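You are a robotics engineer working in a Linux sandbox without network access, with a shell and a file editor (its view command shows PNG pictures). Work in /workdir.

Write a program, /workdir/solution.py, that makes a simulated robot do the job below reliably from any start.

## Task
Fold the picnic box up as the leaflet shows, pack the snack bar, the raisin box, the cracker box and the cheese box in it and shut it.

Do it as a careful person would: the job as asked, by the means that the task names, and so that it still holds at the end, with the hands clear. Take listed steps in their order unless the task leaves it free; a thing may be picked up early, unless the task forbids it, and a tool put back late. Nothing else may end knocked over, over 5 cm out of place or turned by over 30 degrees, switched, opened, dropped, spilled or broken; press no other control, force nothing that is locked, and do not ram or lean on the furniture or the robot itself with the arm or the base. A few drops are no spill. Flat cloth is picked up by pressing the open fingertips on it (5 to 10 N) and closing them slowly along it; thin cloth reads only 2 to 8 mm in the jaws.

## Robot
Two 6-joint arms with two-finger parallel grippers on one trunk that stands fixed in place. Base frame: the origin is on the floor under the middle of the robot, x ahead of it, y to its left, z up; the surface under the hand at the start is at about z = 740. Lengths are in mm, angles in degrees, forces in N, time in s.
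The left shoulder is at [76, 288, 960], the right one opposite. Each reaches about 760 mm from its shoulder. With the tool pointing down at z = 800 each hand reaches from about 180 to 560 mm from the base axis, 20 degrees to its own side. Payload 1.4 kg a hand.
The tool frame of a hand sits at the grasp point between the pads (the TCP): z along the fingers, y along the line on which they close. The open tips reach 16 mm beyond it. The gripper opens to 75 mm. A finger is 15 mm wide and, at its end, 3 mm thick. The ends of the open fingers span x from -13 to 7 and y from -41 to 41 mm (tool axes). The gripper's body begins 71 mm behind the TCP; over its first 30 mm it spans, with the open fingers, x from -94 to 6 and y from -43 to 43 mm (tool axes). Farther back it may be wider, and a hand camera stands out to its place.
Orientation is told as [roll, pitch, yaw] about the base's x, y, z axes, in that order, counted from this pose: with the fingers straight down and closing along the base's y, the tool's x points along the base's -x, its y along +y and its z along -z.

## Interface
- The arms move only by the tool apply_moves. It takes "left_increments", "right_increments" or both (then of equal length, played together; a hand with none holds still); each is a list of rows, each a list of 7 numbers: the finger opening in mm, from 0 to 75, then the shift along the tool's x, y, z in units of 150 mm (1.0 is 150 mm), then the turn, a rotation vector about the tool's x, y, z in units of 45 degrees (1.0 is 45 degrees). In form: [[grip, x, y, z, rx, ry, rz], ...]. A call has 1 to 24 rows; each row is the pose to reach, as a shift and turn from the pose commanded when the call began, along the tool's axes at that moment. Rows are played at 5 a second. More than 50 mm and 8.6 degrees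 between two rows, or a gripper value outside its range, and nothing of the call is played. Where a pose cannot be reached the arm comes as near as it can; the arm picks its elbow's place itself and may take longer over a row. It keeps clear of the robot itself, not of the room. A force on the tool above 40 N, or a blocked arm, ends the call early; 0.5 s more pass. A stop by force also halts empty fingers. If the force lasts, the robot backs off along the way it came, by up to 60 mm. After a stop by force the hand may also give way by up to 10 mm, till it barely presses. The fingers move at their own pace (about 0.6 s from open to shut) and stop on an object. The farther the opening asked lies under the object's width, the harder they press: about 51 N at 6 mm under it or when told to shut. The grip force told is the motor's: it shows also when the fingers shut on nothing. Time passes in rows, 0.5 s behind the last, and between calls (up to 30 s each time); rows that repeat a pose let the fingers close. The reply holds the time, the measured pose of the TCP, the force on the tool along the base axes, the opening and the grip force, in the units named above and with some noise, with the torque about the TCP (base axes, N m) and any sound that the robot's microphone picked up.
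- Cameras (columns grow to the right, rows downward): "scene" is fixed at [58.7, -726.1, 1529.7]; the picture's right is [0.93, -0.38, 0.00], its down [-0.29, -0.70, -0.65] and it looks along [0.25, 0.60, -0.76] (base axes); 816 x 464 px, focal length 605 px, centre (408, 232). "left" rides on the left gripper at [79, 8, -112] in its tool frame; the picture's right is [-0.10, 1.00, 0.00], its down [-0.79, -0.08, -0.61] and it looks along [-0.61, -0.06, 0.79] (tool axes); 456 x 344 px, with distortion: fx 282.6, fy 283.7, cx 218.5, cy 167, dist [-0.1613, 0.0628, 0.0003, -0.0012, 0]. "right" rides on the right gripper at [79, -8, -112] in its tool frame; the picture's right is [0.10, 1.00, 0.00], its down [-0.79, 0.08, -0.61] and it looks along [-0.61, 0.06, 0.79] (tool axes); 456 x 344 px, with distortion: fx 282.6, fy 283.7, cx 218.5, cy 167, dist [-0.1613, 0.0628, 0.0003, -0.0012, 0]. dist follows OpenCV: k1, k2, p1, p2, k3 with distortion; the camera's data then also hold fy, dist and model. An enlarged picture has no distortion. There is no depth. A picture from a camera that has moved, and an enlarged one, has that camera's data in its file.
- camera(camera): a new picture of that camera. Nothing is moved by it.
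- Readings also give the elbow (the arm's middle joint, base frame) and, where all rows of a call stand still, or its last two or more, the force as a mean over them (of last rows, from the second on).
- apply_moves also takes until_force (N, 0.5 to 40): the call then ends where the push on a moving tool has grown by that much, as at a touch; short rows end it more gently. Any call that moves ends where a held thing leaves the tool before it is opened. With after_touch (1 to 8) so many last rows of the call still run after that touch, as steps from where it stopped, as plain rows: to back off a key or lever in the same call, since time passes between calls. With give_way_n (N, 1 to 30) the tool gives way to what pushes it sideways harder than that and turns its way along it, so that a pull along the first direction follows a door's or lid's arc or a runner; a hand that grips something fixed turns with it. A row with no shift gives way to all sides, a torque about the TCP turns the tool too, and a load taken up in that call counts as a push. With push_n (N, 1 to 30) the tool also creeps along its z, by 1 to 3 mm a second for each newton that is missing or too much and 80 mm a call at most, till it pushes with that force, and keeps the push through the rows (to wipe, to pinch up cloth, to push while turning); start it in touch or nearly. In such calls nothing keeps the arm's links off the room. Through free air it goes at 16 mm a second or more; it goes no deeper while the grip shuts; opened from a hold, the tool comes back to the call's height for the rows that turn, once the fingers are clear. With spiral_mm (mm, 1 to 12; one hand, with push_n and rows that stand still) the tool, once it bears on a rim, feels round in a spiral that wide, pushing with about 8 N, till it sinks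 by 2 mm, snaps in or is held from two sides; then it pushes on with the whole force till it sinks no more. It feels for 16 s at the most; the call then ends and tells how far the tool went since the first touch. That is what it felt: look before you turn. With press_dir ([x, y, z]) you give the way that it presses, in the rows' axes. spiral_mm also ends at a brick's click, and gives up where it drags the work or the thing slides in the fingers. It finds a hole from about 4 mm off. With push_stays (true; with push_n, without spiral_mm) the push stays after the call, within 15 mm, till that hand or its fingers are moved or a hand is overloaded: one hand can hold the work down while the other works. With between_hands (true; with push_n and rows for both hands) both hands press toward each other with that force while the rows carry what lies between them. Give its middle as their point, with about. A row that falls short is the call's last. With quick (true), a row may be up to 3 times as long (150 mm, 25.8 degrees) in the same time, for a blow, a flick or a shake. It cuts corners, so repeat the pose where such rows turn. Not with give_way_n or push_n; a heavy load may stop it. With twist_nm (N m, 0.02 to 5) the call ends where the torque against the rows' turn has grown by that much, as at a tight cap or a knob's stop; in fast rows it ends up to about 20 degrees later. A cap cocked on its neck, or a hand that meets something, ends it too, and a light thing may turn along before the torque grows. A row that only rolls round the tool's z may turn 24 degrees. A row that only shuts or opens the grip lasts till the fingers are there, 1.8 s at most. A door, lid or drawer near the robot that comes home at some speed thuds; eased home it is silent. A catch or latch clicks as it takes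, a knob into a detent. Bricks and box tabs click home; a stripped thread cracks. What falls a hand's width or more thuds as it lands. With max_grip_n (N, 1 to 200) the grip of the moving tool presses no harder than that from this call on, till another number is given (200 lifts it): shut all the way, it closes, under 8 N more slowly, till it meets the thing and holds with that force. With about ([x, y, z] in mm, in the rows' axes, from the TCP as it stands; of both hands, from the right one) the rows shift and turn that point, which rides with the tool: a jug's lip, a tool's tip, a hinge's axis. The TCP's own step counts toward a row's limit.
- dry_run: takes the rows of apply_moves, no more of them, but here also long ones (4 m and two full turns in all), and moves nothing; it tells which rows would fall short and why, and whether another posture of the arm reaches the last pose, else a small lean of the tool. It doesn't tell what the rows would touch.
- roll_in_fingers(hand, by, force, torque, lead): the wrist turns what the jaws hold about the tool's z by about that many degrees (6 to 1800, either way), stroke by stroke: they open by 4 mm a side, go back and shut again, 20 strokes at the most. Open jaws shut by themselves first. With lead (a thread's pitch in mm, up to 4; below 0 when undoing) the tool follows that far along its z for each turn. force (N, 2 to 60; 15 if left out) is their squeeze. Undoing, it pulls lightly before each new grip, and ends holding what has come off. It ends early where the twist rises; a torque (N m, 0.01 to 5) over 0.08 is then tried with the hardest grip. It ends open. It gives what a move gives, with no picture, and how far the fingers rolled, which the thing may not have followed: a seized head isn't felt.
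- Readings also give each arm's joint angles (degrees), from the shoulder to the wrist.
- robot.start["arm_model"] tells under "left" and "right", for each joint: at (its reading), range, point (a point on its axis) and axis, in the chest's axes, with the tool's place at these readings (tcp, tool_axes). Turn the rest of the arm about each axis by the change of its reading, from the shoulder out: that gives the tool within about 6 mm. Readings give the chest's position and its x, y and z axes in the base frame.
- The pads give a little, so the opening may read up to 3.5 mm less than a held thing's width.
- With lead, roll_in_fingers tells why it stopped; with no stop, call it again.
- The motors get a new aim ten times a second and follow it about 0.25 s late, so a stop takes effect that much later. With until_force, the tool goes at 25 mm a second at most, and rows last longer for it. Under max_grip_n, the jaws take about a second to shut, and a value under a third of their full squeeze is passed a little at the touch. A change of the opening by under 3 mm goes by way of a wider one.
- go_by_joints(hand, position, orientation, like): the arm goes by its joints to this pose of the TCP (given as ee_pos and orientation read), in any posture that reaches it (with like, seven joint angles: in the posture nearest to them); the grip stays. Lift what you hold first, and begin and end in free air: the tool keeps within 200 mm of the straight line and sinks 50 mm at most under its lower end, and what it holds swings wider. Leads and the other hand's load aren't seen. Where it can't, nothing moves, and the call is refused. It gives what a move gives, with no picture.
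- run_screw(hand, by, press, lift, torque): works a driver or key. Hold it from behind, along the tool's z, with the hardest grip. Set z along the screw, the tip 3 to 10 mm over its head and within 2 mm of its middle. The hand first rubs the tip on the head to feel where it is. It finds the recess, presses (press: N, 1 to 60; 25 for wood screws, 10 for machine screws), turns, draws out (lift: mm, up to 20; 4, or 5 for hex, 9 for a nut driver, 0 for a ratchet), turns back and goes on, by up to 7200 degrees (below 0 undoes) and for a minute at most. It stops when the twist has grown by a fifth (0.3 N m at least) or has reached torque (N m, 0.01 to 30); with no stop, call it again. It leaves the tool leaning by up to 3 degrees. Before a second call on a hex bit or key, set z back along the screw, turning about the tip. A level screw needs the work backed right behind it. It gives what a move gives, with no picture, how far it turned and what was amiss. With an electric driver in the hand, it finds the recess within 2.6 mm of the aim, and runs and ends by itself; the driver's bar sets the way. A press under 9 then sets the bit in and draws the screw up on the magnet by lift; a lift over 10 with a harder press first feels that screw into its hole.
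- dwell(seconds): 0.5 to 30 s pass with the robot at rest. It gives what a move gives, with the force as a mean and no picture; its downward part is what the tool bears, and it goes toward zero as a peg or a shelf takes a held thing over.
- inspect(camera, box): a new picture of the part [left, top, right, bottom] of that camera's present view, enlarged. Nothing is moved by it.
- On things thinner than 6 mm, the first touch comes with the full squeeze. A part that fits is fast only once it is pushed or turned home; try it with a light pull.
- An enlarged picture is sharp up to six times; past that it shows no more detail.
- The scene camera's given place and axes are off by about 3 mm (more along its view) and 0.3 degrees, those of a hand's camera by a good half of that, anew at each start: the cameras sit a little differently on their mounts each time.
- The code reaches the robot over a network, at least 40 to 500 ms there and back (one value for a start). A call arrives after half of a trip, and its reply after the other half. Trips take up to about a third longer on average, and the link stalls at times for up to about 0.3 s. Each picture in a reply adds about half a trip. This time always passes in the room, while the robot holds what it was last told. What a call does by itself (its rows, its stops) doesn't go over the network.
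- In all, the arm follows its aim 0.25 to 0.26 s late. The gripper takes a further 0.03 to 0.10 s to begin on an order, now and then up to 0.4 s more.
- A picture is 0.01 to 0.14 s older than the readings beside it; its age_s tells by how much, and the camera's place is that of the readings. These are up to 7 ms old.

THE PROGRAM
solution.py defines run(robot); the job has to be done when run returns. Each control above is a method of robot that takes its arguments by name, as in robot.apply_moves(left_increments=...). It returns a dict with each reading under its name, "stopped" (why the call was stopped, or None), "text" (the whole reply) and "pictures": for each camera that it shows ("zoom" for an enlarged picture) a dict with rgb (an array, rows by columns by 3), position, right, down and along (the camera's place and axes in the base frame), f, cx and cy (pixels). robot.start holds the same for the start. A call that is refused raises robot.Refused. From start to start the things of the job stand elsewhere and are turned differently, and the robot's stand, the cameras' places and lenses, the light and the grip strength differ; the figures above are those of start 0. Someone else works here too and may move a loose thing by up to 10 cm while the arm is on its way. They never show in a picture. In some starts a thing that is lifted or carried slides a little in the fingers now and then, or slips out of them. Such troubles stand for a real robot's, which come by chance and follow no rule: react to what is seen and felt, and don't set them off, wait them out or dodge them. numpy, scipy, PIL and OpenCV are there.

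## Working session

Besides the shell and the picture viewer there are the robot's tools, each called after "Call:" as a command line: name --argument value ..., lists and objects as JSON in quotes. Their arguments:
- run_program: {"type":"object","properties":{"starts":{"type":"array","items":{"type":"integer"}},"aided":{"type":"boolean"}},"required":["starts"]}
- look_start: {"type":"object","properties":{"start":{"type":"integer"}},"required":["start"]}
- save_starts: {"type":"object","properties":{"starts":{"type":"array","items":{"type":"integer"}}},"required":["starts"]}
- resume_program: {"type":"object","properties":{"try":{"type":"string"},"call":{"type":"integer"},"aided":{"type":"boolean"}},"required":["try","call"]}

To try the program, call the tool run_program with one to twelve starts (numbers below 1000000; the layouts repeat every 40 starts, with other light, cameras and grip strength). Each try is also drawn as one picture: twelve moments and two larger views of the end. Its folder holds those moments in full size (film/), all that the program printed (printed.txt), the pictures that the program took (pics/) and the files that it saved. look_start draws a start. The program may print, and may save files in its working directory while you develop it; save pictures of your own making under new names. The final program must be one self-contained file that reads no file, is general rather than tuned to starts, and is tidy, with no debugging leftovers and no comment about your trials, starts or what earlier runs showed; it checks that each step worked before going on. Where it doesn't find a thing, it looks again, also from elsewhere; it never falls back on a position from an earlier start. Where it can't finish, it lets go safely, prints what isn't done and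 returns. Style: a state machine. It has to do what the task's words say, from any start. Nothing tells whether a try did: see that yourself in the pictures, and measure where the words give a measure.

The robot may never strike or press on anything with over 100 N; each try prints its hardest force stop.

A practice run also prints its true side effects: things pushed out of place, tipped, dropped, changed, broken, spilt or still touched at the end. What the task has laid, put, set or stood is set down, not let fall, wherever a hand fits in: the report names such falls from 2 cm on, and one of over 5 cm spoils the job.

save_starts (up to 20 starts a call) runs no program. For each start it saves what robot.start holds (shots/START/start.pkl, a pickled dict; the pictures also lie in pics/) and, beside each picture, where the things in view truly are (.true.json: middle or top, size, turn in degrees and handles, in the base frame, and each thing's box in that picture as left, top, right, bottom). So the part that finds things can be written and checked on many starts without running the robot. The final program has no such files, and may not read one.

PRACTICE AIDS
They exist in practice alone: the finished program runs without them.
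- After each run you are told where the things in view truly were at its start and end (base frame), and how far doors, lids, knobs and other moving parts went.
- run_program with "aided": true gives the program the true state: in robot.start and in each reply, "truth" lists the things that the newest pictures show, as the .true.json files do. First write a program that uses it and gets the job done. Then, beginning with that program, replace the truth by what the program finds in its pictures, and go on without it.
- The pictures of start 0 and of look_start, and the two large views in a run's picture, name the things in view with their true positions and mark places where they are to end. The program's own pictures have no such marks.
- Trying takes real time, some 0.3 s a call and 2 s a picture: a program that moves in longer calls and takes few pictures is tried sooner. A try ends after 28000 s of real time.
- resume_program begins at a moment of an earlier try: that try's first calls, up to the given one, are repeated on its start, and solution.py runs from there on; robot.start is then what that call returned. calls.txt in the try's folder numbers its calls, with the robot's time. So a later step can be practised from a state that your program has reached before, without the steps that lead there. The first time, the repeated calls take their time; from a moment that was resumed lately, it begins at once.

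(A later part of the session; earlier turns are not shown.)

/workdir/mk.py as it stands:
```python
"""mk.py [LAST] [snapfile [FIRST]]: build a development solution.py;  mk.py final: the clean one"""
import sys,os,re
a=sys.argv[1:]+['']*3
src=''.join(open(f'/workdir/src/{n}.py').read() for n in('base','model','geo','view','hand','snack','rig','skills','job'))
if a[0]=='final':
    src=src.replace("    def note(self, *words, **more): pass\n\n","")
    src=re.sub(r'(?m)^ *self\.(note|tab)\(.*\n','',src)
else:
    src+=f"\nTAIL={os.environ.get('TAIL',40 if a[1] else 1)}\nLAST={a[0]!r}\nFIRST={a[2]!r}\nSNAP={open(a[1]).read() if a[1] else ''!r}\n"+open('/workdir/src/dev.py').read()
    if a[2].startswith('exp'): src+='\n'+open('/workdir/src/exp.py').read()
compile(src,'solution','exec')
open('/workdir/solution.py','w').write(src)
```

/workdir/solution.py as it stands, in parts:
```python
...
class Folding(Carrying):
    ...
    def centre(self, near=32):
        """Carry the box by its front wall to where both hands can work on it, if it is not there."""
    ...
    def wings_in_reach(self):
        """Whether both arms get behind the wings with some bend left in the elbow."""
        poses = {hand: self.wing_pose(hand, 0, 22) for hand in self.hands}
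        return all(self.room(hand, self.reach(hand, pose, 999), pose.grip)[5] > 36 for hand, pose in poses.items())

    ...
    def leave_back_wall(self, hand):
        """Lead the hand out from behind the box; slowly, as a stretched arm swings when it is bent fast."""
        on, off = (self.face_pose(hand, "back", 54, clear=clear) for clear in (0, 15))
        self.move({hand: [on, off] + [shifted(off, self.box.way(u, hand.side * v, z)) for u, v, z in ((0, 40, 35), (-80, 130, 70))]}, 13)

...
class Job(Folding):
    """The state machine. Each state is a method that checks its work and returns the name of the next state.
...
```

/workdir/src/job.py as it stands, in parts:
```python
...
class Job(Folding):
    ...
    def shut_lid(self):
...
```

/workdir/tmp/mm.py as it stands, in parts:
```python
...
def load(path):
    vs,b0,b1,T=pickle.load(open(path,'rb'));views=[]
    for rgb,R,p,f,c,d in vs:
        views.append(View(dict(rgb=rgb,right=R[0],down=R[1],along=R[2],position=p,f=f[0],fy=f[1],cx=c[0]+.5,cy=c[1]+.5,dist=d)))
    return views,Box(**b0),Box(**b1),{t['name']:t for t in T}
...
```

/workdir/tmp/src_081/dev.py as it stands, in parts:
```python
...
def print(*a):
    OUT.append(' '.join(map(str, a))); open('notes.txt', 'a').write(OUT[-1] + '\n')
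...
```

```bash
cd /workdir; python3 mk.py done; cat >> solution.py <<'E'

_right_wing = Job.right_wing
def shoved_right_wing(self):
    global WORKPLACE
    if not hasattr(self, 'shoved'):
        self.shoved, W, s = True, WORKPLACE, (1 if int(self.box.x * 100) % 2 else -1)
        WORKPLACE = (432.0, 14.0 * s, 7.5 * s)
        try: self.centre(0.1)
        finally: WORKPLACE = W
        print('SHOVED', round(self.box.x), round(self.box.y), round(self.box.yaw), self.wings_in_reach())
    return _right_wing(self)
Job.right_wing = shoved_right_wing
E
python3 -m py_compile solution.py && echo ok
```

```text
ok
```

Call:
run_program --starts '[5037,5036,5042,5028,5033,5021,5025,5035]' --aided true

```text
start 5037: the program ran to its end; ended at 824 s after 408 calls; force stops 2, the hardest at 40 N; side effects: none; picture: runs/083_start5037/film.png
truly, at the start (base frame, mm): picnic box middle [343.0, 103.0, 741.0], turned -122.0 degrees; snack bar middle [516.0, 378.0, 750.0], turned 159.0 degrees; picnic box inside top [347.0, 101.0, 743.0], turned -122.0 degrees; raisin box middle [414.0, 454.0, 768.0], turned 0.0 degrees; cracker box middle [650.0, -132.0, 768.0], turned 114.0 degrees; cheese box middle [517.0, -216.0, 765.0], turned 84.0 degrees; picnic box left front ear middle [334.0, 268.0, 741.0], turned to -0.0 degrees (shut 90.0, open 0.0); picnic box front wall middle [261.0, 155.0, 741.0], turned to 0.0 degrees (shut 90.0, open 0.0); picnic box left outer wall middle [419.0, 221.0, 741.0], turned to 0.0 degrees (shut 90.0, open 0.0); picnic box left wall top middle [437.0, 250.0, 741.0], turned to 0.0 degrees (shut 90.0, open 0.0); picnic box left inner wall middle [456.0, 279.0, 741.0], turned to 0.0 degrees (shut 90.0, open 0.0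); picnic box left back ear middle [497.0, 165.0, 741.0], turned to 0.0 degrees (shut 90.0, open 0.0); picnic box back wall middle [426.0, 50.0, 741.0], turned to -0.0 degrees (shut 90.0, open 0.0); picnic box right front ear middle [189.0, 41.0, 741.0], turned to -0.0 degrees (shut 90.0, open 0.0); picnic box right outer wall middle [268.0, -15.0, 741.0], turned to 0.0 degrees (shut 90.0, open 0.0); picnic box left lid wing middle [574.0, 99.0, 741.0], turned to 0.0 degrees (shut 90.0, open 0.0)
truly, at the end (base frame, mm): picnic box left wall top middle [426.0, 113.0, 804.0], turned to 92.2 degrees (shut 90.0, open 0.0); picnic box left front ear middle [387.0, 112.0, 774.0], turned to 89.5 degrees (shut 90.0, open 0.0); picnic box left outer wall middle [426.0, 117.0, 773.0], turned to 89.6 degrees (shut 90.0, open 0.0); picnic box left inner wall middle [426.0, 109.0, 773.0], turned to 87.1 degrees (shut 90.0, open 0.0); picnic box right front ear middle [391.0, -98.0, 774.0], turned to 89.5 degrees (shut 90.0, open 0.0); picnic box right wall top middle [430.0, -97.0, 804.0], turned to 92.6 degrees (shut 90.0, open 0.0); picnic box left lid wing middle [426.0, 104.0, 779.0], turned to 91.8 degrees (shut 90.0, open 0.0); picnic box right outer wall middle [430.0, -100.0, 773.0], turned to 89.6 degrees (shut 90.0, open 0.0); picnic box right inner wall middle [430.0, -93.0, 773.0], turned to 86.7 degrees (shut 90.0, open 0.0); picnic box right lid wing middle [430.0, -89.0, 779.0], turned to 89.0 degrees (shut 90.0, open 0.0)
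truly, parts that move: picnic box left front ear turns from 90 (shut) to 0 (open) degrees: -0 at the start, -22.6 to 155.6 on the way, 89.5 at the end; picnic box front wall turns from 90 (shut) to 0 (open) degrees: 0 at the start, 0 to 126.9 on the way, 85.1 at the end; picnic box left outer wall turns from 90 (shut) to 0 (open) degrees: 0 at the start, -0.2 to 90.4 on the way, 89.6 at the end; picnic box left wall top turns from 90 (shut) to 0 (open) degrees: 0 at the start, 0 to 98.3 on the way, 92.2 at the end; picnic box left inner wall turns from 90 (shut) to 0 (open) degrees: 0 at the start, -0.2 to 109.6 on the way, 87.1 at the end; picnic box left back ear turns from 90 (shut) to 0 (open) degrees: 0 at the start, -40.4 to 148 on the way, 89.6 at the end; picnic box back wall turns from 90 (shut) to 0 (open) degrees: -0 at the start, -0 to 151 on the way, 91.2 at the end; picnic box right front ear turns from 90 (shut) to 0 (open) degrees: -0 at the start, -0 to 150.1 on the way, 89.5 at the end
Trying to pack the snacks: the cracker box is not where it was.
Trying to fold in the lid's right wing: a move was cut short, stopped in row 3 (right hand): the force on the tool passed its limit at 40 N (the readings are from after the stop); the commanded pose is now the measured one.
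408 end tip [-115, -466, 143] d [1, -1, -1] a 0 F [0, 0, -1] H 0 | 428 8 1 LT92 LFE90 LO90 LI87 RFE90 RT93 LW92 RO90 RI87 RW89

start 5036: the program ran to its end; ended at 1037 s after 439 calls; force stops 1, the hardest at 40 N; side effects: none; picture: runs/083_start5036/film.png
truly, at the start (base frame, mm): picnic box middle [418.0, 38.0, 741.0], turned -93.0 degrees; snack bar middle [623.0, 368.0, 750.0], turned 67.0 degrees; picnic box inside top [422.0, 38.0, 743.0], turned -93.0 degrees; raisin box middle [390.0, 379.0, 768.0], turned -180.0 degrees; cracker box middle [508.0, -349.0, 768.0], turned -51.0 degrees; cheese box middle [389.0, -328.0, 765.0], turned 152.0 degrees; picnic box right front ear middle [315.0, -92.0, 741.0], turned to -0.0 degrees (shut 90.0, open 0.0); picnic box right wall top middle [409.0, -137.0, 741.0], turned to 0.0 degrees (shut 90.0, open 0.0); picnic box right outer wall middle [411.0, -102.0, 741.0], turned to 0.0 degrees (shut 90.0, open 0.0); picnic box right inner wall middle [408.0, -171.0, 741.0], turned to 0.0 degrees (shut 90.0, open 0.0); picnic box left front ear middle [328.0, 177.0, 741.0], turned to -0.0 degrees (shut 90.0, open 0.0); picnic box front wall middle [321.0, 43.0, 741.0], turned to 0.0 degrees (shut 90.0, open 0.0); picnic box left outer wall middle [425.0, 178.0, 741.0], turned to 0.0 degrees (shut 90.0, open 0.0); picnic box left wall top middle [427.0, 212.0, 741.0], turned to 0.0 degrees (shut 90.0, open 0.0); picnic box right back ear middle [508.0, -102.0, 741.0], turned to 0.0 degrees (shut 90.0, open 0.0); picnic box left inner wall middle [429.0, 247.0, 741.0], turned to 0.0 degrees (shut 90.0, open 0.0)
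truly, at the end (base frame, mm): picnic box middle [417.0, 8.0, 741.0], turned -89.0 degrees; picnic box left wall top middle [415.0, 113.0, 805.0], turned to 85.6 degrees (shut 90.0, open 0.0); picnic box left outer wall middle [415.0, 116.0, 773.0], turned to 89.6 degrees (shut 90.0, open 0.0); picnic box right wall top middle [419.0, -97.0, 805.0], turned to 86.8 degrees (shut 90.0, open 0.0); picnic box left inner wall middle [415.0, 109.0, 774.0], turned to 93.7 degrees (shut 90.0, open 0.0); picnic box right outer wall middle [419.0, -101.0, 773.0], turned to 89.6 degrees (shut 90.0, open 0.0); picnic box left lid wing middle [415.0, 104.0, 779.0], turned to 91.3 degrees (shut 90.0, open 0.0); picnic box right inner wall middle [419.0, -94.0, 774.0], turned to 92.6 degrees (shut 90.0, open 0.0)
truly, parts that move: picnic box right front ear turns from 90 (shut) to 0 (open) degrees: -0 at the start, -0 to 152.4 on the way, 89.6 at the end; picnic box right wall top turns from 90 (shut) to 0 (open) degrees: 0 at the start, 0 to 98.1 on the way, 86.8 at the end; picnic box right outer wall turns from 90 (shut) to 0 (open) degrees: 0 at the start, -0.1 to 90.2 on the way, 89.6 at the end; picnic box right inner wall turns from 90 (shut) to 0 (open) degrees: 0 at the start, 0 to 110.7 on the way, 92.6 at the end; picnic box left front ear turns from 90 (shut) to 0 (open) degrees: -0 at the start, -22.6 to 155.7 on the way, 89.6 at the end; picnic box front wall turns from 90 (shut) to 0 (open) degrees: 0 at the start, 0 to 126.4 on the way, 87 at the end; picnic box left outer wall turns from 90 (shut) to 0 (open) degrees: 0 at the start, -0.1 to 90.4 on the way, 89.6 at the end; picnic box left wall top turns from 90 (shut) to 0 (open) degrees: 0 at the start, 0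 to 98.2 on the way, 85.6 at the end
Trying to roll over the left side wall: a move was cut short, stopped in row 5 (right hand): the force on the tool passed its limit at 40 N (the readings are from after the stop); the commanded pose is now the measured one.
Trying to pack the snacks: the raisin box is not where it was.
Trying to pack the snacks: the raisin box is gone.
439 end tip [-114, -461, 142] d [0, 1, -2] a 0 F [1, 0, 0] H 1 | 417 8 1 LT86 LFE90 LO90 RT87 LI94 LW91 RO90 RI93 RW91

start 5042: the program ran to its end; ended at 974 s after 459 calls; force stops 0; side effects: none; picture: runs/083_start5042/film.png
truly, at the start (base frame, mm): picnic box middle [272.0, -73.0, 741.0], turned -74.0 degrees; snack bar middle [488.0, 252.0, 750.0], turned 180.0 degrees; picnic box inside top [276.0, -72.0, 743.0], turned -74.0 degrees; raisin box middle [289.0, 212.0, 768.0], turned -23.0 degrees; cracker box middle [453.0, -418.0, 768.0], turned 97.0 degrees; cheese box middle [639.0, -221.0, 765.0], turned -39.0 degrees; picnic box right wall top middle [320.0, -241.0, 741.0], turned to 0.0 degrees (shut 90.0, open 0.0); picnic box left back ear middle [327.0, 83.0, 741.0], turned to 0.0 degrees (shut 90.0, open 0.0); picnic box right outer wall middle [311.0, -208.0, 741.0], turned to 0.0 degrees (shut 90.0, open 0.0); picnic box right inner wall middle [330.0, -274.0, 741.0], turned to 0.0 degrees (shut 90.0, open 0.0); picnic box left outer wall middle [233.0, 61.0, 741.0], turned to 0.0 degrees (shut 90.0, open 0.0); picnic box left wall top middle [223.0, 95.0, 741.0], turned to 0.0 degrees (shut 90.0, open 0.0); picnic box right back ear middle [402.0, -176.0, 741.0], turned to 0.0 degrees (shut 90.0, open 0.0); picnic box right front ear middle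 [216.0, -230.0, 741.0], turned to -0.0 degrees (shut 90.0, open 0.0); picnic box left lid wing middle [426.0, 97.0, 741.0], turned to 0.0 degrees (shut 90.0, open 0.0); picnic box left inner wall middle [214.0, 128.0, 741.0], turned to 0.0 degrees (shut 90.0, open 0.0)
truly, at the end (base frame, mm): picnic box left wall top middle [407.0, 113.0, 805.0], turned to 86.3 degrees (shut 90.0, open 0.0); picnic box left outer wall middle [407.0, 116.0, 773.0], turned to 89.6 degrees (shut 90.0, open 0.0); picnic box left lid wing middle [408.0, 105.0, 779.0], turned to 89.4 degrees (shut 90.0, open 0.0); picnic box right front ear middle [404.0, -101.0, 774.0], turned to 89.5 degrees (shut 90.0, open 0.0); picnic box right wall top middle [443.0, -94.0, 804.0], turned to 92.9 degrees (shut 90.0, open 0.0); picnic box right outer wall middle [444.0, -98.0, 773.0], turned to 89.6 degrees (shut 90.0, open 0.0); picnic box right inner wall middle [442.0, -91.0, 773.0], turned to 86.4 degrees (shut 90.0, open 0.0); picnic box right lid wing middle [441.0, -86.0, 779.0], turned to 90.2 degrees (shut 90.0, open 0.0)
truly, parts that move: picnic box right wall top turns from 90 (shut) to 0 (open) degrees: 0 at the start, 0 to 98.1 on the way, 92.9 at the end; picnic box left back ear turns from 90 (shut) to 0 (open) degrees: 0 at the start, -39.1 to 150.6 on the way, 89.6 at the end; picnic box right outer wall turns from 90 (shut) to 0 (open) degrees: 0 at the start, -0.1 to 90.1 on the way, 89.6 at the end; picnic box right inner wall turns from 90 (shut) to 0 (open) degrees: 0 at the start, -0.1 to 107.6 on the way, 86.4 at the end; picnic box left outer wall turns from 90 (shut) to 0 (open) degrees: 0 at the start, -0.3 to 90.4 on the way, 89.6 at the end; picnic box left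 wall top turns from 90 (shut) to 0 (open) degrees: 0 at the start, 0 to 98.1 on the way, 86.3 at the end; picnic box right back ear turns from 90 (shut) to 0 (open) degrees: 0 at the start, -42.2 to 150.4 on the way, 89.6 at the end; picnic box right front ear turns from 90 (shut) to 0 (open) degrees: -0 at the start, -22.1 to 153.4 on the way, 89.5 at the end
Trying to shut the lid: it does not stay shut.
459 end tip [-192, -440, 145] d [2, 0, 1] a 0 F [3, -1, 0] H 0 | 425 9 10 LT86 LO90 LFE90 LI93 LW89 RFE90 RT93 RO90 RI86 RW90

start 5028: the program ran to its end; ended at 864 s after 398 calls; force stops 0; side effects: none; picture: runs/083_start5028/film.png
truly, at the start (base frame, mm): picnic box middle [284.0, 28.0, 741.0], turned -81.0 degrees; snack bar middle [340.0, 422.0, 750.0], turned 97.0 degrees; picnic box inside top [288.0, 29.0, 743.0], turned -81.0 degrees; raisin box middle [392.0, 254.0, 768.0], turned -118.0 degrees; cracker box middle [584.0, -253.0, 768.0], turned -51.0 degrees; cheese box middle [354.0, -268.0, 765.0], turned 30.0 degrees; picnic box right outer wall middle [307.0, -110.0, 741.0], turned to 0.0 degrees (shut 90.0, open 0.0); picnic box left back ear middle [358.0, 177.0, 741.0], turned to 0.0 degrees (shut 90.0, open 0.0); picnic box right wall top middle [312.0, -144.0, 741.0], turned to 0.0 degrees (shut 90.0, open 0.0); picnic box right inner wall middle [318.0, -178.0, 741.0], turned to 0.0 degrees (shut 90.0, open 0.0); picnic box right back ear middle [401.0, -89.0, 741.0], turned to 0.0 degrees (shut 90.0, open 0.0); picnic box left outer wall middle [262.0, 167.0, 741.0], turned to 0.0 degrees (shut 90.0, open 0.0); picnic box left wall top middle [256.0, 201.0, 741.0], turned to 0.0 degrees (shut 90.0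, open 0.0); picnic box left lid wing middle [458.0, 179.0, 741.0], turned to 0.0 degrees (shut 90.0, open 0.0); picnic box back wall middle [381.0, 44.0, 741.0], turned to -0.0 degrees (shut 90.0, open 0.0); picnic box left inner wall middle [251.0, 235.0, 741.0], turned to 0.0 degrees (shut 90.0, open 0.0)
truly, at the end (base frame, mm): picnic box right front ear middle [385.0, -109.0, 774.0], turned to 89.6 degrees (shut 90.0, open 0.0); picnic box right wall top middle [423.0, -108.0, 804.0], turned to 92.7 degrees (shut 90.0, open 0.0); picnic box left wall top middle [422.0, 102.0, 805.0], turned to 85.7 degrees (shut 90.0, open 0.0); picnic box right outer wall middle [423.0, -112.0, 773.0], turned to 89.6 degrees (shut 90.0, open 0.0); picnic box left outer wall middle [421.0, 105.0, 773.0], turned to 89.6 degrees (shut 90.0, open 0.0); picnic box right inner wall middle [423.0, -105.0, 773.0], turned to 86.7 degrees (shut 90.0, open 0.0); picnic box right lid wing middle [423.0, -100.0, 779.0], turned to 91.2 degrees (shut 90.0, open 0.0); picnic box left lid wing middle [421.0, 94.0, 779.0], turned to 89.4 degrees (shut 90.0, open 0.0)
truly, parts that move: picnic box right outer wall turns from 90 (shut) to 0 (open) degrees: 0 at the start, -0.1 to 90.4 on the way, 89.6 at the end; picnic box left back ear turns from 90 (shut) to 0 (open) degrees: 0 at the start, -38.7 to 148.5 on the way, 89.6 at the end; picnic box right wall top turns from 90 (shut) to 0 (open) degrees: 0 at the start, 0 to 98.2 on the way, 92.7 at the end; picnic box right inner wall turns from 90 (shut) to 0 (open) degrees: 0 at the start, -0.1 to 110.2 on the way, 86.7 at the end; picnic box right back ear turns from 90 (shut) to 0 (open) degrees: 0 at the start, -40.3 to 149.1 on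 the way, 89.6 at the end; picnic box left outer wall turns from 90 (shut) to 0 (open) degrees: 0 at the start, -0.1 to 90.4 on the way, 89.6 at the end; picnic box left wall top turns from 90 (shut) to 0 (open) degrees: 0 at the start, 0 to 98.2 on the way, 85.7 at the end; picnic box left lid wing turns from 90 (shut) to 0 (open) degrees: 0 at the start, 0 to 159.4 on the way, 89.4 at the end
398 end tip [-120, -457, 144] d [-1, 2, 0] a 0 F [2, -1, 0] H 0 | 422 -3 1 RFE90 RT93 LT86 LFE90 RO90 LO90 RI87 LI94 RW91 LW89 LBE90

start 5033: the program ran to its end; ended at 872 s after 387 calls; force stops 0; side effects: none; picture: runs/083_start5033/film.png
truly, at the start (base frame, mm): picnic box middle [277.0, 91.0, 741.0], turned -99.0 degrees; snack bar middle [380.0, 436.0, 750.0], turned 98.0 degrees; picnic box inside top [281.0, 91.0, 743.0], turned -99.0 degrees; raisin box middle [525.0, 247.0, 768.0], turned -61.0 degrees; cracker box middle [376.0, -276.0, 768.0], turned -152.0 degrees; cheese box middle [400.0, -187.0, 765.0], turned -19.0 degrees; picnic box right outer wall middle [254.0, -47.0, 741.0], turned to 0.0 degrees (shut 90.0, open 0.0); picnic box right wall top middle [249.0, -81.0, 741.0], turned to 0.0 degrees (shut 90.0, open 0.0); picnic box left outer wall middle [299.0, 229.0, 741.0], turned to 0.0 degrees (shut 90.0, open 0.0); picnic box left wall top middle [305.0, 264.0, 741.0], turned to 0.0 degrees (shut 90.0, open 0.0); picnic box right inner wall middle [243.0, -115.0, 741.0], turned to 0.0 degrees (shut 90.0, open 0.0); picnic box left back ear middle [394.0, 209.0, 741.0], turned to 0.0 degrees (shut 90.0, open 0.0); picnic box right back ear middle [351.0, -57.0, 741.0], turned to 0.0 degrees (shut 90.0, open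 0.0); picnic box left inner wall middle [310.0, 298.0, 741.0], turned to 0.0 degrees (shut 90.0, open 0.0); picnic box right front ear middle [160.0, -27.0, 741.0], turned to -0.0 degrees (shut 90.0, open 0.0); picnic box left front ear middle [203.0, 240.0, 741.0], turned to -0.0 degrees (shut 90.0, open 0.0)
truly, at the end (base frame, mm): picnic box left wall top middle [432.0, 122.0, 804.0], turned to 92.5 degrees (shut 90.0, open 0.0); picnic box left outer wall middle [432.0, 125.0, 773.0], turned to 89.6 degrees (shut 90.0, open 0.0); picnic box left inner wall middle [432.0, 118.0, 773.0], turned to 86.9 degrees (shut 90.0, open 0.0); picnic box left lid wing middle [432.0, 112.0, 779.0], turned to 92.9 degrees (shut 90.0, open 0.0); picnic box right wall top middle [443.0, -89.0, 804.0], turned to 92.3 degrees (shut 90.0, open 0.0); picnic box right outer wall middle [444.0, -92.0, 773.0], turned to 89.6 degrees (shut 90.0, open 0.0); picnic box right inner wall middle [443.0, -85.0, 773.0], turned to 87.1 degrees (shut 90.0, open 0.0); picnic box right lid wing middle [442.0, -80.0, 779.0], turned to 89.8 degrees (shut 90.0, open 0.0)
truly, parts that move: picnic box right outer wall turns from 90 (shut) to 0 (open) degrees: 0 at the start, -0.2 to 90.4 on the way, 89.6 at the end; picnic box right wall top turns from 90 (shut) to 0 (open) degrees: 0 at the start, 0 to 94.1 on the way, 92.3 at the end; picnic box left outer wall turns from 90 (shut) to 0 (open) degrees: 0 at the start, -1.1 to 90.4 on the way, 89.6 at the end; picnic box left wall top turns from 90 (shut) to 0 (open) degrees: 0 at the start, 0 to 98.2 on the way, 92.5 at the end; picnic box right inner wall turns from 90 (shut) to 0 (open) degrees: 0 at the start, 0 to 112 on the way, 87.1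 at the end; picnic box left back ear turns from 90 (shut) to 0 (open) degrees: 0 at the start, -42.4 to 151.8 on the way, 89.6 at the end; picnic box right back ear turns from 90 (shut) to 0 (open) degrees: 0 at the start, -38.8 to 152.5 on the way, 89.6 at the end; picnic box left inner wall turns from 90 (shut) to 0 (open) degrees: 0 at the start, -0.1 to 110 on the way, 86.9 at the end
387 end tip [-144, -466, 146] d [3, 1, 2] a 0 F [-3, 2, 0] H 0 | 438 16 3 LT92 LO90 LI87 LW93 LBE90 RFE90 RT92 RO90 RI87 RW90 RBE90

start 5021: the program ran to its end; ended at 893 s after 392 calls; force stops 0; side effects: none; picture: runs/083_start5021/film.png
truly, at the start (base frame, mm): picnic box middle [375.0, -57.0, 741.0], turned -122.0 degrees; snack bar middle [645.0, 131.0, 750.0], turned -170.0 degrees; picnic box inside top [379.0, -59.0, 743.0], turned -122.0 degrees; raisin box middle [543.0, 209.0, 768.0], turned -71.0 degrees; cracker box middle [612.0, -368.0, 768.0], turned -52.0 degrees; cheese box middle [360.0, -406.0, 765.0], turned -38.0 degrees; picnic box right outer wall middle [301.0, -176.0, 741.0], turned to 0.0 degrees (shut 90.0, open 0.0); picnic box right back ear middle [386.0, -223.0, 741.0], turned to 0.0 degrees (shut 90.0, open 0.0); picnic box right wall top middle [283.0, -206.0, 741.0], turned to 0.0 degrees (shut 90.0, open 0.0); picnic box right inner wall middle [265.0, -235.0, 741.0], turned to 0.0 degrees (shut 90.0, open 0.0); picnic box right front ear middle [222.0, -121.0, 741.0], turned to -0.0 degrees (shut 90.0, open 0.0); picnic box back wall middle [459.0, -109.0, 741.0], turned to -0.0 degrees (shut 90.0, open 0.0); picnic box right lid wing middle [478.0, -263.0, 741.0], turned to 0.0 degrees (shut 90.0, open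 0.0); picnic box front wall middle [292.0, -6.0, 741.0], turned to 0.0 degrees (shut 90.0, open 0.0); picnic box lid middle [540.0, -160.0, 741.0], turned to -0.0 degrees (shut 90.0, open 0.0); picnic box left back ear middle [528.0, 6.0, 741.0], turned to 0.0 degrees (shut 90.0, open 0.0)
truly, at the end (base frame, mm): picnic box middle [420.0, 4.0, 741.0], turned -89.0 degrees; picnic box left wall top middle [418.0, 109.0, 805.0], turned to 89.8 degrees (shut 90.0, open 0.0); picnic box right wall top middle [421.0, -101.0, 804.0], turned to 92.4 degrees (shut 90.0, open 0.0); picnic box left outer wall middle [418.0, 112.0, 773.0], turned to 89.6 degrees (shut 90.0, open 0.0); picnic box right outer wall middle [421.0, -105.0, 773.0], turned to 89.6 degrees (shut 90.0, open 0.0); picnic box left lid wing middle [418.0, 100.0, 779.0], turned to 91.1 degrees (shut 90.0, open 0.0); picnic box right inner wall middle [421.0, -97.0, 773.0], turned to 86.9 degrees (shut 90.0, open 0.0); picnic box right lid wing middle [421.0, -92.0, 779.0], turned to 91.9 degrees (shut 90.0, open 0.0)
truly, parts that move: picnic box right outer wall turns from 90 (shut) to 0 (open) degrees: 0 at the start, -0.2 to 90.2 on the way, 89.6 at the end; picnic box right back ear turns from 90 (shut) to 0 (open) degrees: 0 at the start, -39.3 to 147.5 on the way, 89.6 at the end; picnic box right wall top turns from 90 (shut) to 0 (open) degrees: 0 at the start, 0 to 98.1 on the way, 92.4 at the end; picnic box right inner wall turns from 90 (shut) to 0 (open) degrees: 0 at the start, 0 to 110.4 on the way, 86.9 at the end; picnic box right front ear turns from 90 (shut) to 0 (open) degrees: -0 at the start, -0 to 151.8 on the way, 89.6 at the end; picnic box back wall turns from 90 (shut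) to 0 (open) degrees: -0 at the start, -0 to 151.4 on the way, 91.2 at the end; picnic box right lid wing turns from 90 (shut) to 0 (open) degrees: 0 at the start, 0 to 160.5 on the way, 91.9 at the end; picnic box front wall turns from 90 (shut) to 0 (open) degrees: 0 at the start, 0 to 126.1 on the way, 87.1 at the end
392 end tip [-110, -460, 142] d [2, 0, -2] a 0 F [1, 0, 0] H 0 | 420 4 1 LT90 LFE90 RFE90 RT92 LO90 RO90 LI90 LW91 RI87 LBE90

start 5025: the program ran to its end; ended at 932 s after 427 calls; force stops 0; side effects: none; picture: runs/083_start5025/film.png
truly, at the start (base frame, mm): picnic box middle [367.0, 30.0, 741.0], turned -98.0 degrees; snack bar middle [384.0, 349.0, 750.0], turned 1.0 degrees; picnic box inside top [371.0, 29.0, 743.0], turned -98.0 degrees; raisin box middle [548.0, 254.0, 768.0], turned 111.0 degrees; cracker box middle [243.0, -382.0, 768.0], turned 159.0 degrees; cheese box middle [389.0, -461.0, 765.0], turned -19.0 degrees; picnic box right wall top middle [341.0, -143.0, 741.0], turned to 0.0 degrees (shut 90.0, open 0.0); picnic box right inner wall middle [336.0, -177.0, 741.0], turned to 0.0 degrees (shut 90.0, open 0.0); picnic box right outer wall middle [346.0, -109.0, 741.0], turned to 0.0 degrees (shut 90.0, open 0.0); picnic box front wall middle [270.0, 44.0, 741.0], turned to 0.0 degrees (shut 90.0, open 0.0); picnic box right front ear middle [251.0, -90.0, 741.0], turned to -0.0 degrees (shut 90.0, open 0.0); picnic box left front ear middle [291.0, 177.0, 741.0], turned to -0.0 degrees (shut 90.0, open 0.0); picnic box right back ear middle [443.0, -118.0, 741.0], turned to 0.0 degrees (shut 90.0, open 0.0); picnic box left outer wall middle [387.0, 168.0, 741.0], turned to 0.0 degrees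 (shut 90.0, open 0.0); picnic box left wall top middle [392.0, 203.0, 741.0], turned to 0.0 degrees (shut 90.0, open 0.0); picnic box left inner wall middle [397.0, 237.0, 741.0], turned to 0.0 degrees (shut 90.0, open 0.0)
truly, at the end (base frame, mm): picnic box left wall top middle [410.0, 107.0, 804.0], turned to 92.3 degrees (shut 90.0, open 0.0); picnic box right wall top middle [418.0, -103.0, 804.0], turned to 92.6 degrees (shut 90.0, open 0.0); picnic box left outer wall middle [410.0, 111.0, 773.0], turned to 89.6 degrees (shut 90.0, open 0.0); picnic box right outer wall middle [418.0, -106.0, 773.0], turned to 89.6 degrees (shut 90.0, open 0.0); picnic box left lid wing middle [410.0, 99.0, 779.0], turned to 90.6 degrees (shut 90.0, open 0.0); picnic box right inner wall middle [418.0, -99.0, 773.0], turned to 86.7 degrees (shut 90.0, open 0.0); picnic box right lid wing middle [418.0, -95.0, 779.0], turned to 89.2 degrees (shut 90.0, open 0.0)
truly, parts that move: picnic box right wall top turns from 90 (shut) to 0 (open) degrees: 0 at the start, 0 to 98.1 on the way, 92.6 at the end; picnic box right inner wall turns from 90 (shut) to 0 (open) degrees: 0 at the start, 0 to 112.5 on the way, 86.7 at the end; picnic box right outer wall turns from 90 (shut) to 0 (open) degrees: 0 at the start, -0.1 to 90.4 on the way, 89.6 at the end; picnic box front wall turns from 90 (shut) to 0 (open) degrees: 0 at the start, 0 to 126.9 on the way, 86.6 at the end; picnic box right front ear turns from 90 (shut) to 0 (open) degrees: -0 at the start, -0 to 155.1 on the way, 89.6 at the end; picnic box left front ear turns from 90 (shut) to 0 (open) degrees: -0 at the start, -22.9 to 157 on the way, 89.6 at the end; picnic box right back ear turns from 90 (shut) to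 0 (open) degrees: 0 at the start, -38.3 to 149.8 on the way, 89.6 at the end; picnic box left outer wall turns from 90 (shut) to 0 (open) degrees: 0 at the start, -0.6 to 90.4 on the way, 89.6 at the end
Trying to move the snacks out of the way: the cracker box is not where it was.
Trying to shut the lid: a move was cut short, out of reach.
427 end tip [-112, -459, 144] d [3, -1, 0] a 0 F [2, -2, 0] H 0 | 414 2 2 LT92 LFE90 RFE90 RT93 LO90 RO90 LI87 LW91 RI87 RW89

start 5035: the program ran to its end; ended at 828 s after 404 calls; force stops 0; side effects: none; picture: runs/083_start5035/film.png
truly, at the start (base frame, mm): picnic box middle [447.0, -13.0, 741.0], turned -87.0 degrees; snack bar middle [546.0, 377.0, 750.0], turned -125.0 degrees; picnic box inside top [451.0, -13.0, 743.0], turned -87.0 degrees; raisin box middle [613.0, 230.0, 768.0], turned 114.0 degrees; cracker box middle [600.0, -228.0, 768.0], turned 151.0 degrees; cheese box middle [449.0, -341.0, 765.0], turned 128.0 degrees; picnic box right front ear middle [359.0, -153.0, 741.0], turned to -0.0 degrees (shut 90.0, open 0.0); picnic box front wall middle [350.0, -19.0, 741.0], turned to 0.0 degrees (shut 90.0, open 0.0); picnic box right outer wall middle [456.0, -153.0, 741.0], turned to 0.0 degrees (shut 90.0, open 0.0); picnic box left front ear middle [343.0, 116.0, 741.0], turned to -0.0 degrees (shut 90.0, open 0.0); picnic box right wall top middle [458.0, -187.0, 741.0], turned to 0.0 degrees (shut 90.0, open 0.0); picnic box right inner wall middle [460.0, -222.0, 741.0], turned to 0.0 degrees (shut 90.0, open 0.0); picnic box left outer wall middle [439.0, 127.0, 741.0], turned to 0.0 degrees (shut 90.0, open 0.0); picnic box left wall top middle [437.0, 162.0, 741.0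], turned to 0.0 degrees (shut 90.0, open 0.0); picnic box left inner wall middle [435.0, 196.0, 741.0], turned to 0.0 degrees (shut 90.0, open 0.0); picnic box right back ear middle [552.0, -142.0, 741.0], turned to 0.0 degrees (shut 90.0, open 0.0)
truly, at the end (base frame, mm): picnic box middle [408.0, 4.0, 741.0], turned -86.0 degrees; picnic box left wall top middle [400.0, 109.0, 805.0], turned to 90.3 degrees (shut 90.0, open 0.0); picnic box right wall top middle [417.0, -100.0, 804.0], turned to 92.3 degrees (shut 90.0, open 0.0); picnic box left outer wall middle [400.0, 113.0, 773.0], turned to 89.6 degrees (shut 90.0, open 0.0); picnic box right outer wall middle [417.0, -104.0, 773.0], turned to 89.6 degrees (shut 90.0, open 0.0); picnic box left lid wing middle [400.0, 101.0, 779.0], turned to 90.2 degrees (shut 90.0, open 0.0); picnic box right inner wall middle [416.0, -97.0, 773.0], turned to 87.1 degrees (shut 90.0, open 0.0); picnic box right lid wing middle [415.0, -92.0, 779.0], turned to 90.0 degrees (shut 90.0, open 0.0)
truly, parts that move: picnic box right front ear turns from 90 (shut) to 0 (open) degrees: -0 at the start, -22.7 to 153.4 on the way, 89.6 at the end; picnic box front wall turns from 90 (shut) to 0 (open) degrees: 0 at the start, 0 to 126.4 on the way, 87.1 at the end; picnic box right outer wall turns from 90 (shut) to 0 (open) degrees: 0 at the start, -0.1 to 90.4 on the way, 89.6 at the end; picnic box left front ear turns from 90 (shut) to 0 (open) degrees: -0 at the start, -0 to 152.5 on the way, 89.6 at the end; picnic box right wall top turns from 90 (shut) to 0 (open) degrees: 0 at the start, 0 to 94.9 on the way, 92.3 at the end; picnic box right inner wall turns from 90 (shut) to 0 (open) degrees: 0 at the start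, -0.1 to 108.5 on the way, 87.1 at the end; picnic box left outer wall turns from 90 (shut) to 0 (open) degrees: 0 at the start, -0.3 to 90.4 on the way, 89.6 at the end; picnic box left wall top turns from 90 (shut) to 0 (open) degrees: 0 at the start, 0 to 92.5 on the way, 90.3 at the end
404 end tip [-132, -452, 147] d [-2, 0, 3] a 0 F [-3, 0, 0] H 0 | 408 4 4 LT90 RFE90 RT92 LFE90 LO90 RO90 LI89 LW90 RI87 LBE90 RW90
```

```bash
cd /workdir; cp tmp/final_083.py solution.py; for f in runs/083*/notes.txt; do echo "# $f"; grep -A4 SHOVED $f | grep "SHOVED\|measure" | cut -c1-100; grep "Trying\|   ! .*\(block\|limit\|reach\|short\)" $f | cut -c1-140; grep " measure " $f | tail -1 | cut -c1-190; done
```

```text
# runs/083_start5021/notes.txt
SHOVED 429 -16 -7 False
322 measure 355 est 411.8 -0.5 -0.4 {'fr': 81} mis 0.03 | 415 0 -1 RT93 LT90 RFE90 LFE90 RO90 LO90 R
391 measure 299 est 419.0 2.1 0.6 {'li': 87, 'tu': 90} mis 0.0 | 420 4 1 RT92 LT90 RFE90 LFE90 RO90 LO90 RW92 LW91 RI87 LI90
# runs/083_start5025/notes.txt
SHOVED 431 13 7 False
347 measure 299 est 413.4 0.4 1.2 {'fr': 88} mis 0.034 | 417 0 1 RT93 LT93 RFE90 LFE90 RO90 LO90 RI8
Trying to move the snacks out of the way: the cracker box is not where it was.
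   ! 398 row 9 (row 9: the arm can't take that pose from this posture; short by 32.0 mm and 0.0 deg
Trying to shut the lid: a move was cut short, out of reach.
426 measure 341 est 408.8 2.6 2.2 {'li': 87, 'tu': 90} mis 0.0 | 414 2 2 RT93 LT92 RFE90 LFE90 RO90 RW89 LO90 RI87 LW91 LI87 li91 fr87
# runs/083_start5028/notes.txt
SHOVED 430 -16 -7 False
328 measure 322 est 414.3 -0.6 -0.7 {'fr': 81} mis 0.037 | 415 -4 -1 RT93 RFE90 LT86 LFE90 RO90 RI86
397 measure 352 est 425.6 0.1 0.7 {'li': 87, 'tu': 90} mis 0.0 | 422 -3 1 RT93 LT86 RFE90 LFE90 RO90 LO90 RW91 LW89 RI87 LI94 LBE90 li91
# runs/083_start5033/notes.txt
SHOVED 430 10 6 True
329 measure 327 est 432.5 11.5 4.9 {'li': 7, 'RW': 92} mis 0.042 | 436 14 5 RT93 RFE90 RW90 LT93 RO9
   ! 300 row 1 (row 1: the arm can't take that pose from this posture; short by 0.0 mm and 4.0 degr
386 measure 349 est 433.8 14.5 3.0 {'li': 87, 'tu': 90} mis 0.0 | 438 16 3 LT92 RT92 RFE90 LO90 LW93 RO90 LI87 RW90 RI87 LBE90 RBE90 li91
# runs/083_start5035/notes.txt
SHOVED 430 -11 -7 False
333 measure 315 est 413.2 -2.9 -0.8 {'fr': 87} mis 0.029 | 415 -1 -1 RT93 RFE90 RO90 RI86 LT91 LFE90
403 measure 336 est 407.0 1.5 4.4 {'li': 87, 'tu': 95} mis 0.0 | 408 4 4 LT90 RT92 RFE90 LO90 LFE90 LW90 LI89 RO90 RW90 RI87 LBE90
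# runs/083_start5036/notes.txt
SHOVED 432 14 7 False
369 measure 353 est 412.2 4.3 1.3 {'fr': 85} mis 0.043 | 415 7 1 LT86 LFE90 RT87 RFE90 LO90 LI94 RO9
   ! 241 stopped in row 5 (right hand): the force on the tool passed its limit at 40 N (the reading
Trying to roll over the left side wall: a move was cut short, stopped in row 5 (right hand): the force on the tool passed its limit at 40 N 
Trying to pack the snacks: the raisin box is not where it was.
Trying to pack the snacks: the raisin box is gone.
438 measure 313 est 415.5 5.0 1.2 {'li': 87, 'tu': 90} mis 0.0 | 417 8 1 LT86 RT87 LFE90 LO90 RO90 RW91 LW91 LI94 RI93 li91
# runs/083_start5037/notes.txt
SHOVED 428 10 6 True
Trying to fold in the lid's right wing: a move was cut short, stopped in row 3 (right hand): the for
Trying to pack the snacks: the cracker box is not where it was.
   ! 319 stopped in row 3 (right hand): the force on the tool passed its limit at 40 N (the reading
Trying to fold in the lid's right wing: a move was cut short, stopped in row 3 (right hand): the force on the tool passed its limit at 40 N 
   ! 320 stopped in row 1 (right hand): the force on the tool passed its limit at 40 N (the reading
407 measure 298 est 423.0 5.9 0.5 {'li': 87, 'tu': 75} mis 0.0 | 428 8 1 RT93 LT92 RFE90 LFE90 LO90 RO90 RW89 LW92 LI87 RI87
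# runs/083_start5042/notes.txt
SHOVED 434 -10 -7 False
328 measure 353 est 413.9 -1.4 -0.6 {'fr': 82} mis 0.017 | 413 0 0 RT94 LT87 RFE90 RO90 LO90 RI86 LI
Trying to shut the lid: it does not stay shut.
458 measure 333 est 427.6 6.4 9.8 {'li': 87, 'tu': 96} mis 0.0 | 425 9 10 LT86 RT93 RFE90 LO90 LW89 LI93 LFE90 RO90 RW90 RI86 li91 fr86 tu89 ba91
```

```bash
cd /workdir
python3 - <<'E'
import pickle, numpy as np
for r, calls in (('5037', range(315, 322)), ('5036', range(239, 243)), ('5025', range(396, 400))):
    log = pickle.load(open(f'runs/083_start{r}/log.pkl', 'rb'))
    for n, name, rd, qs in log:
        if n in calls and name != 'camera':
            odd = [k[:5] + str(v)[:40] for k, v in rd.items() if v and (k == 'stopped' or 'out of reach' in k)]
            print(r, n, rd['time_s'], *[f"{h[0]} q{np.round(rd[h + '_joint angles']).astype(int)[[0,1,3,4,5,6]].tolist()} F{np.round(rd[h + '_wrist_force']).astype(int).tolist()}" for h in (('left', 'right') if r != '5037' else ('right',))], odd)
E
grep -A12 "SHOVED" runs/083_start5037/notes.txt | cut -c1-130; grep -B4 -A3 "! 241" runs/083_start5036/notes.txt | cut -c1-200; grep -B2 -A1 "! 398" runs/083_start5025/notes.txt | cut -c1-150
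```

```text
5037 315 639.6 r q[0, 62, 37, 73, 24, -106] F[-13, 8, -4] []
5037 316 641.0 r q[0, 62, 37, 72, 24, -106] F[-11, 8, -6] []
5037 317 642.3 r q[0, 62, 37, 72, 24, -106] F[-3, 7, -5] []
5037 318 643.3 r q[0, 62, 37, 72, 24, -106] F[-5, 7, -4] []
5037 319 644.7 r q[4, 70, 32, 65, 24, -92] F[-22, 3, -8] ['stoppstopped in row 3 (right hand): the force']
5037 320 645.4 r q[4, 70, 33, 66, 24, -92] F[9, 0, 0] ['stoppstopped in row 1 (right hand): the force']
5037 321 646.5 r q[4, 69, 34, 66, 24, -92] F[7, -1, 0] []
5036 239 570.0 l q[17, 29, 123, 6, 65, 21] F[2, -1, 4] r q[35, 21, 126, 11, 66, -51] F[-2, -2, 23] []
5036 240 572.6 l q[32, 34, 110, 22, 98, 26] F[-3, 1, 2] r q[35, 21, 127, 11, 66, -51] F[-2, -2, 22] []
5036 241 574.3 l q[32, 34, 110, 23, 100, 26] F[-1, 0, 0] r q[35, 21, 126, 11, 65, -51] F[0, 0, 6] ['stoppstopped in row 5 (right hand): the force']
5036 242 575.9 l q[32, 34, 110, 23, 100, 26] F[1, 0, 1] r q[35, 21, 126, 11, 65, -51] F[0, 0, 6] []
5025 398 855.8 l q[19, 78, 20, 75, 46, -32] F[3, -1, -1] r q[76, -8, 124, 20, 118, -30] F[-1, -3, -2] ["left row 9 (row 9: the arm can't take that po"]
5025 399 856.9 l q[19, 78, 20, 75, 46, -32] F[2, -1, 0] r q[76, -8, 124, 20, 118, -30] F[0, 0, 0] []
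SHOVED 428 10 6 True
317 tuck held 2.1 tip [155, -182, 167] d [35, -3, 0] a 11 F [-3, 6, -5] H 0 | 433 14 7 li2 LT93 RT93 LBE90 LI87 LO90 RO90
   ! 319 stopped in row 3 (right hand): the force on the tool passed its limit at 40 N (the reading
319 trouble tip [166, -143, 122] d [0, 0, 0] a 0 F [-21, 2, -8] H 2 | 433 13 6 tilt 1 li-4 RT93 RO90 RI86 ba89 LT93 RFE90
Trying to fold in the lid's right wing: a move was cut short, stopped in row 3 (right hand): the force on the tool passed its limi
== recover 319 t 644.7
   ! 320 stopped in row 1 (right hand): the force on the tool passed its limit at 40 N (the reading
327 measure 599 est 429.4 10.7 6.2 {'li': 5, 'tu': -3, 'RW': 3} mis 0.037 | 433 13 6 RT93 RFE90 LT93 RO90 LFE90 RI86 LO90 LI87
== right_wing 327 t 656.1
331 rim 2.3 tip [-167, -454, 145] d [2, 1, 1] a 0 F [-2, 0, 0] H 17 | 433 13 7 LFE90 fr87 LI87 LT93 LO90 LBE90 ba89 RFE90
338 measure 311 est 414.1 -0.1 0.5 {'fr': 88} mis 0.022 | 419 4 1 LT93 LO90 LI87 RT93 RFE90 LBE90 RO90 RI86
341 tuck held 2.1 tip [125, -180, 163] d [0, -1, -1] a 0 F [-3, 2, 0] H 0 | 419 4 1 RT93 RBE90 LT93 RO90 RI86 LBE90
345 creased tip [73, -62, 144] d [-2, -4, -2] a 1 F [-4, -1, 0] H 6 | 420 5 0 RW155 li-5 RT93 RBE90 RI86 RO90 ba89 RFE90
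235 upright tip [-31, 112, 110] d [-3, -1, 0] a 0 F [-3, 0, 1] H 18 | 409 -1 -2 LI3 LT4 fr88 RT88 RI92 RO90 LFE89 LO88 RBE90
   ! 236 stopped in row 21 (left hand): the held thing left the tool; the commanded pose is now the
239 held tip [-28, 105, 40] d [0, 8, -9] a 1 F [2, -1, 4] H 22 | 410 -1 -2 LFE90 LT98 LO89 LI43 fr88 LBE90 RT88 RI92 RO90 RBE90
240 tab 89.0 98.2 57.7 [75.4  6. ] open 32.0 0.2 [-2, 0, 2]
   ! 241 stopped in row 5 (right hand): the force on the tool passed its limit at 40 N (the reading
241 trouble tip [-28, 105, 16] d [0, 0, 0] a 0 F [-1, 0, 0] H 6 | 410 0 -2 LFE90 LO90 LI108 LT72 LBE90 fr88 RT87 RI92 RO90 RBE90
Trying to roll over the left side wall: a move was cut short, stopped in row 5 (right hand): the force on the tool passed its limit at 40 N (the readings are from after the stop); the commanded pose i
== recover 241 t 574.3
397 measure 252 est 413.5 4.3 0.9 {'li': 35, 'tu': 53} mis 0.0 | 417 3 1 RW89 LW91 RT93 LT92 RFE90 LFE90 RO90 LO90 RI87 LI87
== shut_lid 397 t 849.2
   ! 398 row 9 (row 9: the arm can't take that pose from this posture; short by 32.0 mm and 0.0 deg
398 trouble tip [-147, 5, 222] d [0, 0, 0] a 0 F [0, -2, -1] H 0 | 417 3 1 ba91 li34 LBE90 LW91 LT92 LI87 tu51 LO90 RBE90 RW89
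```

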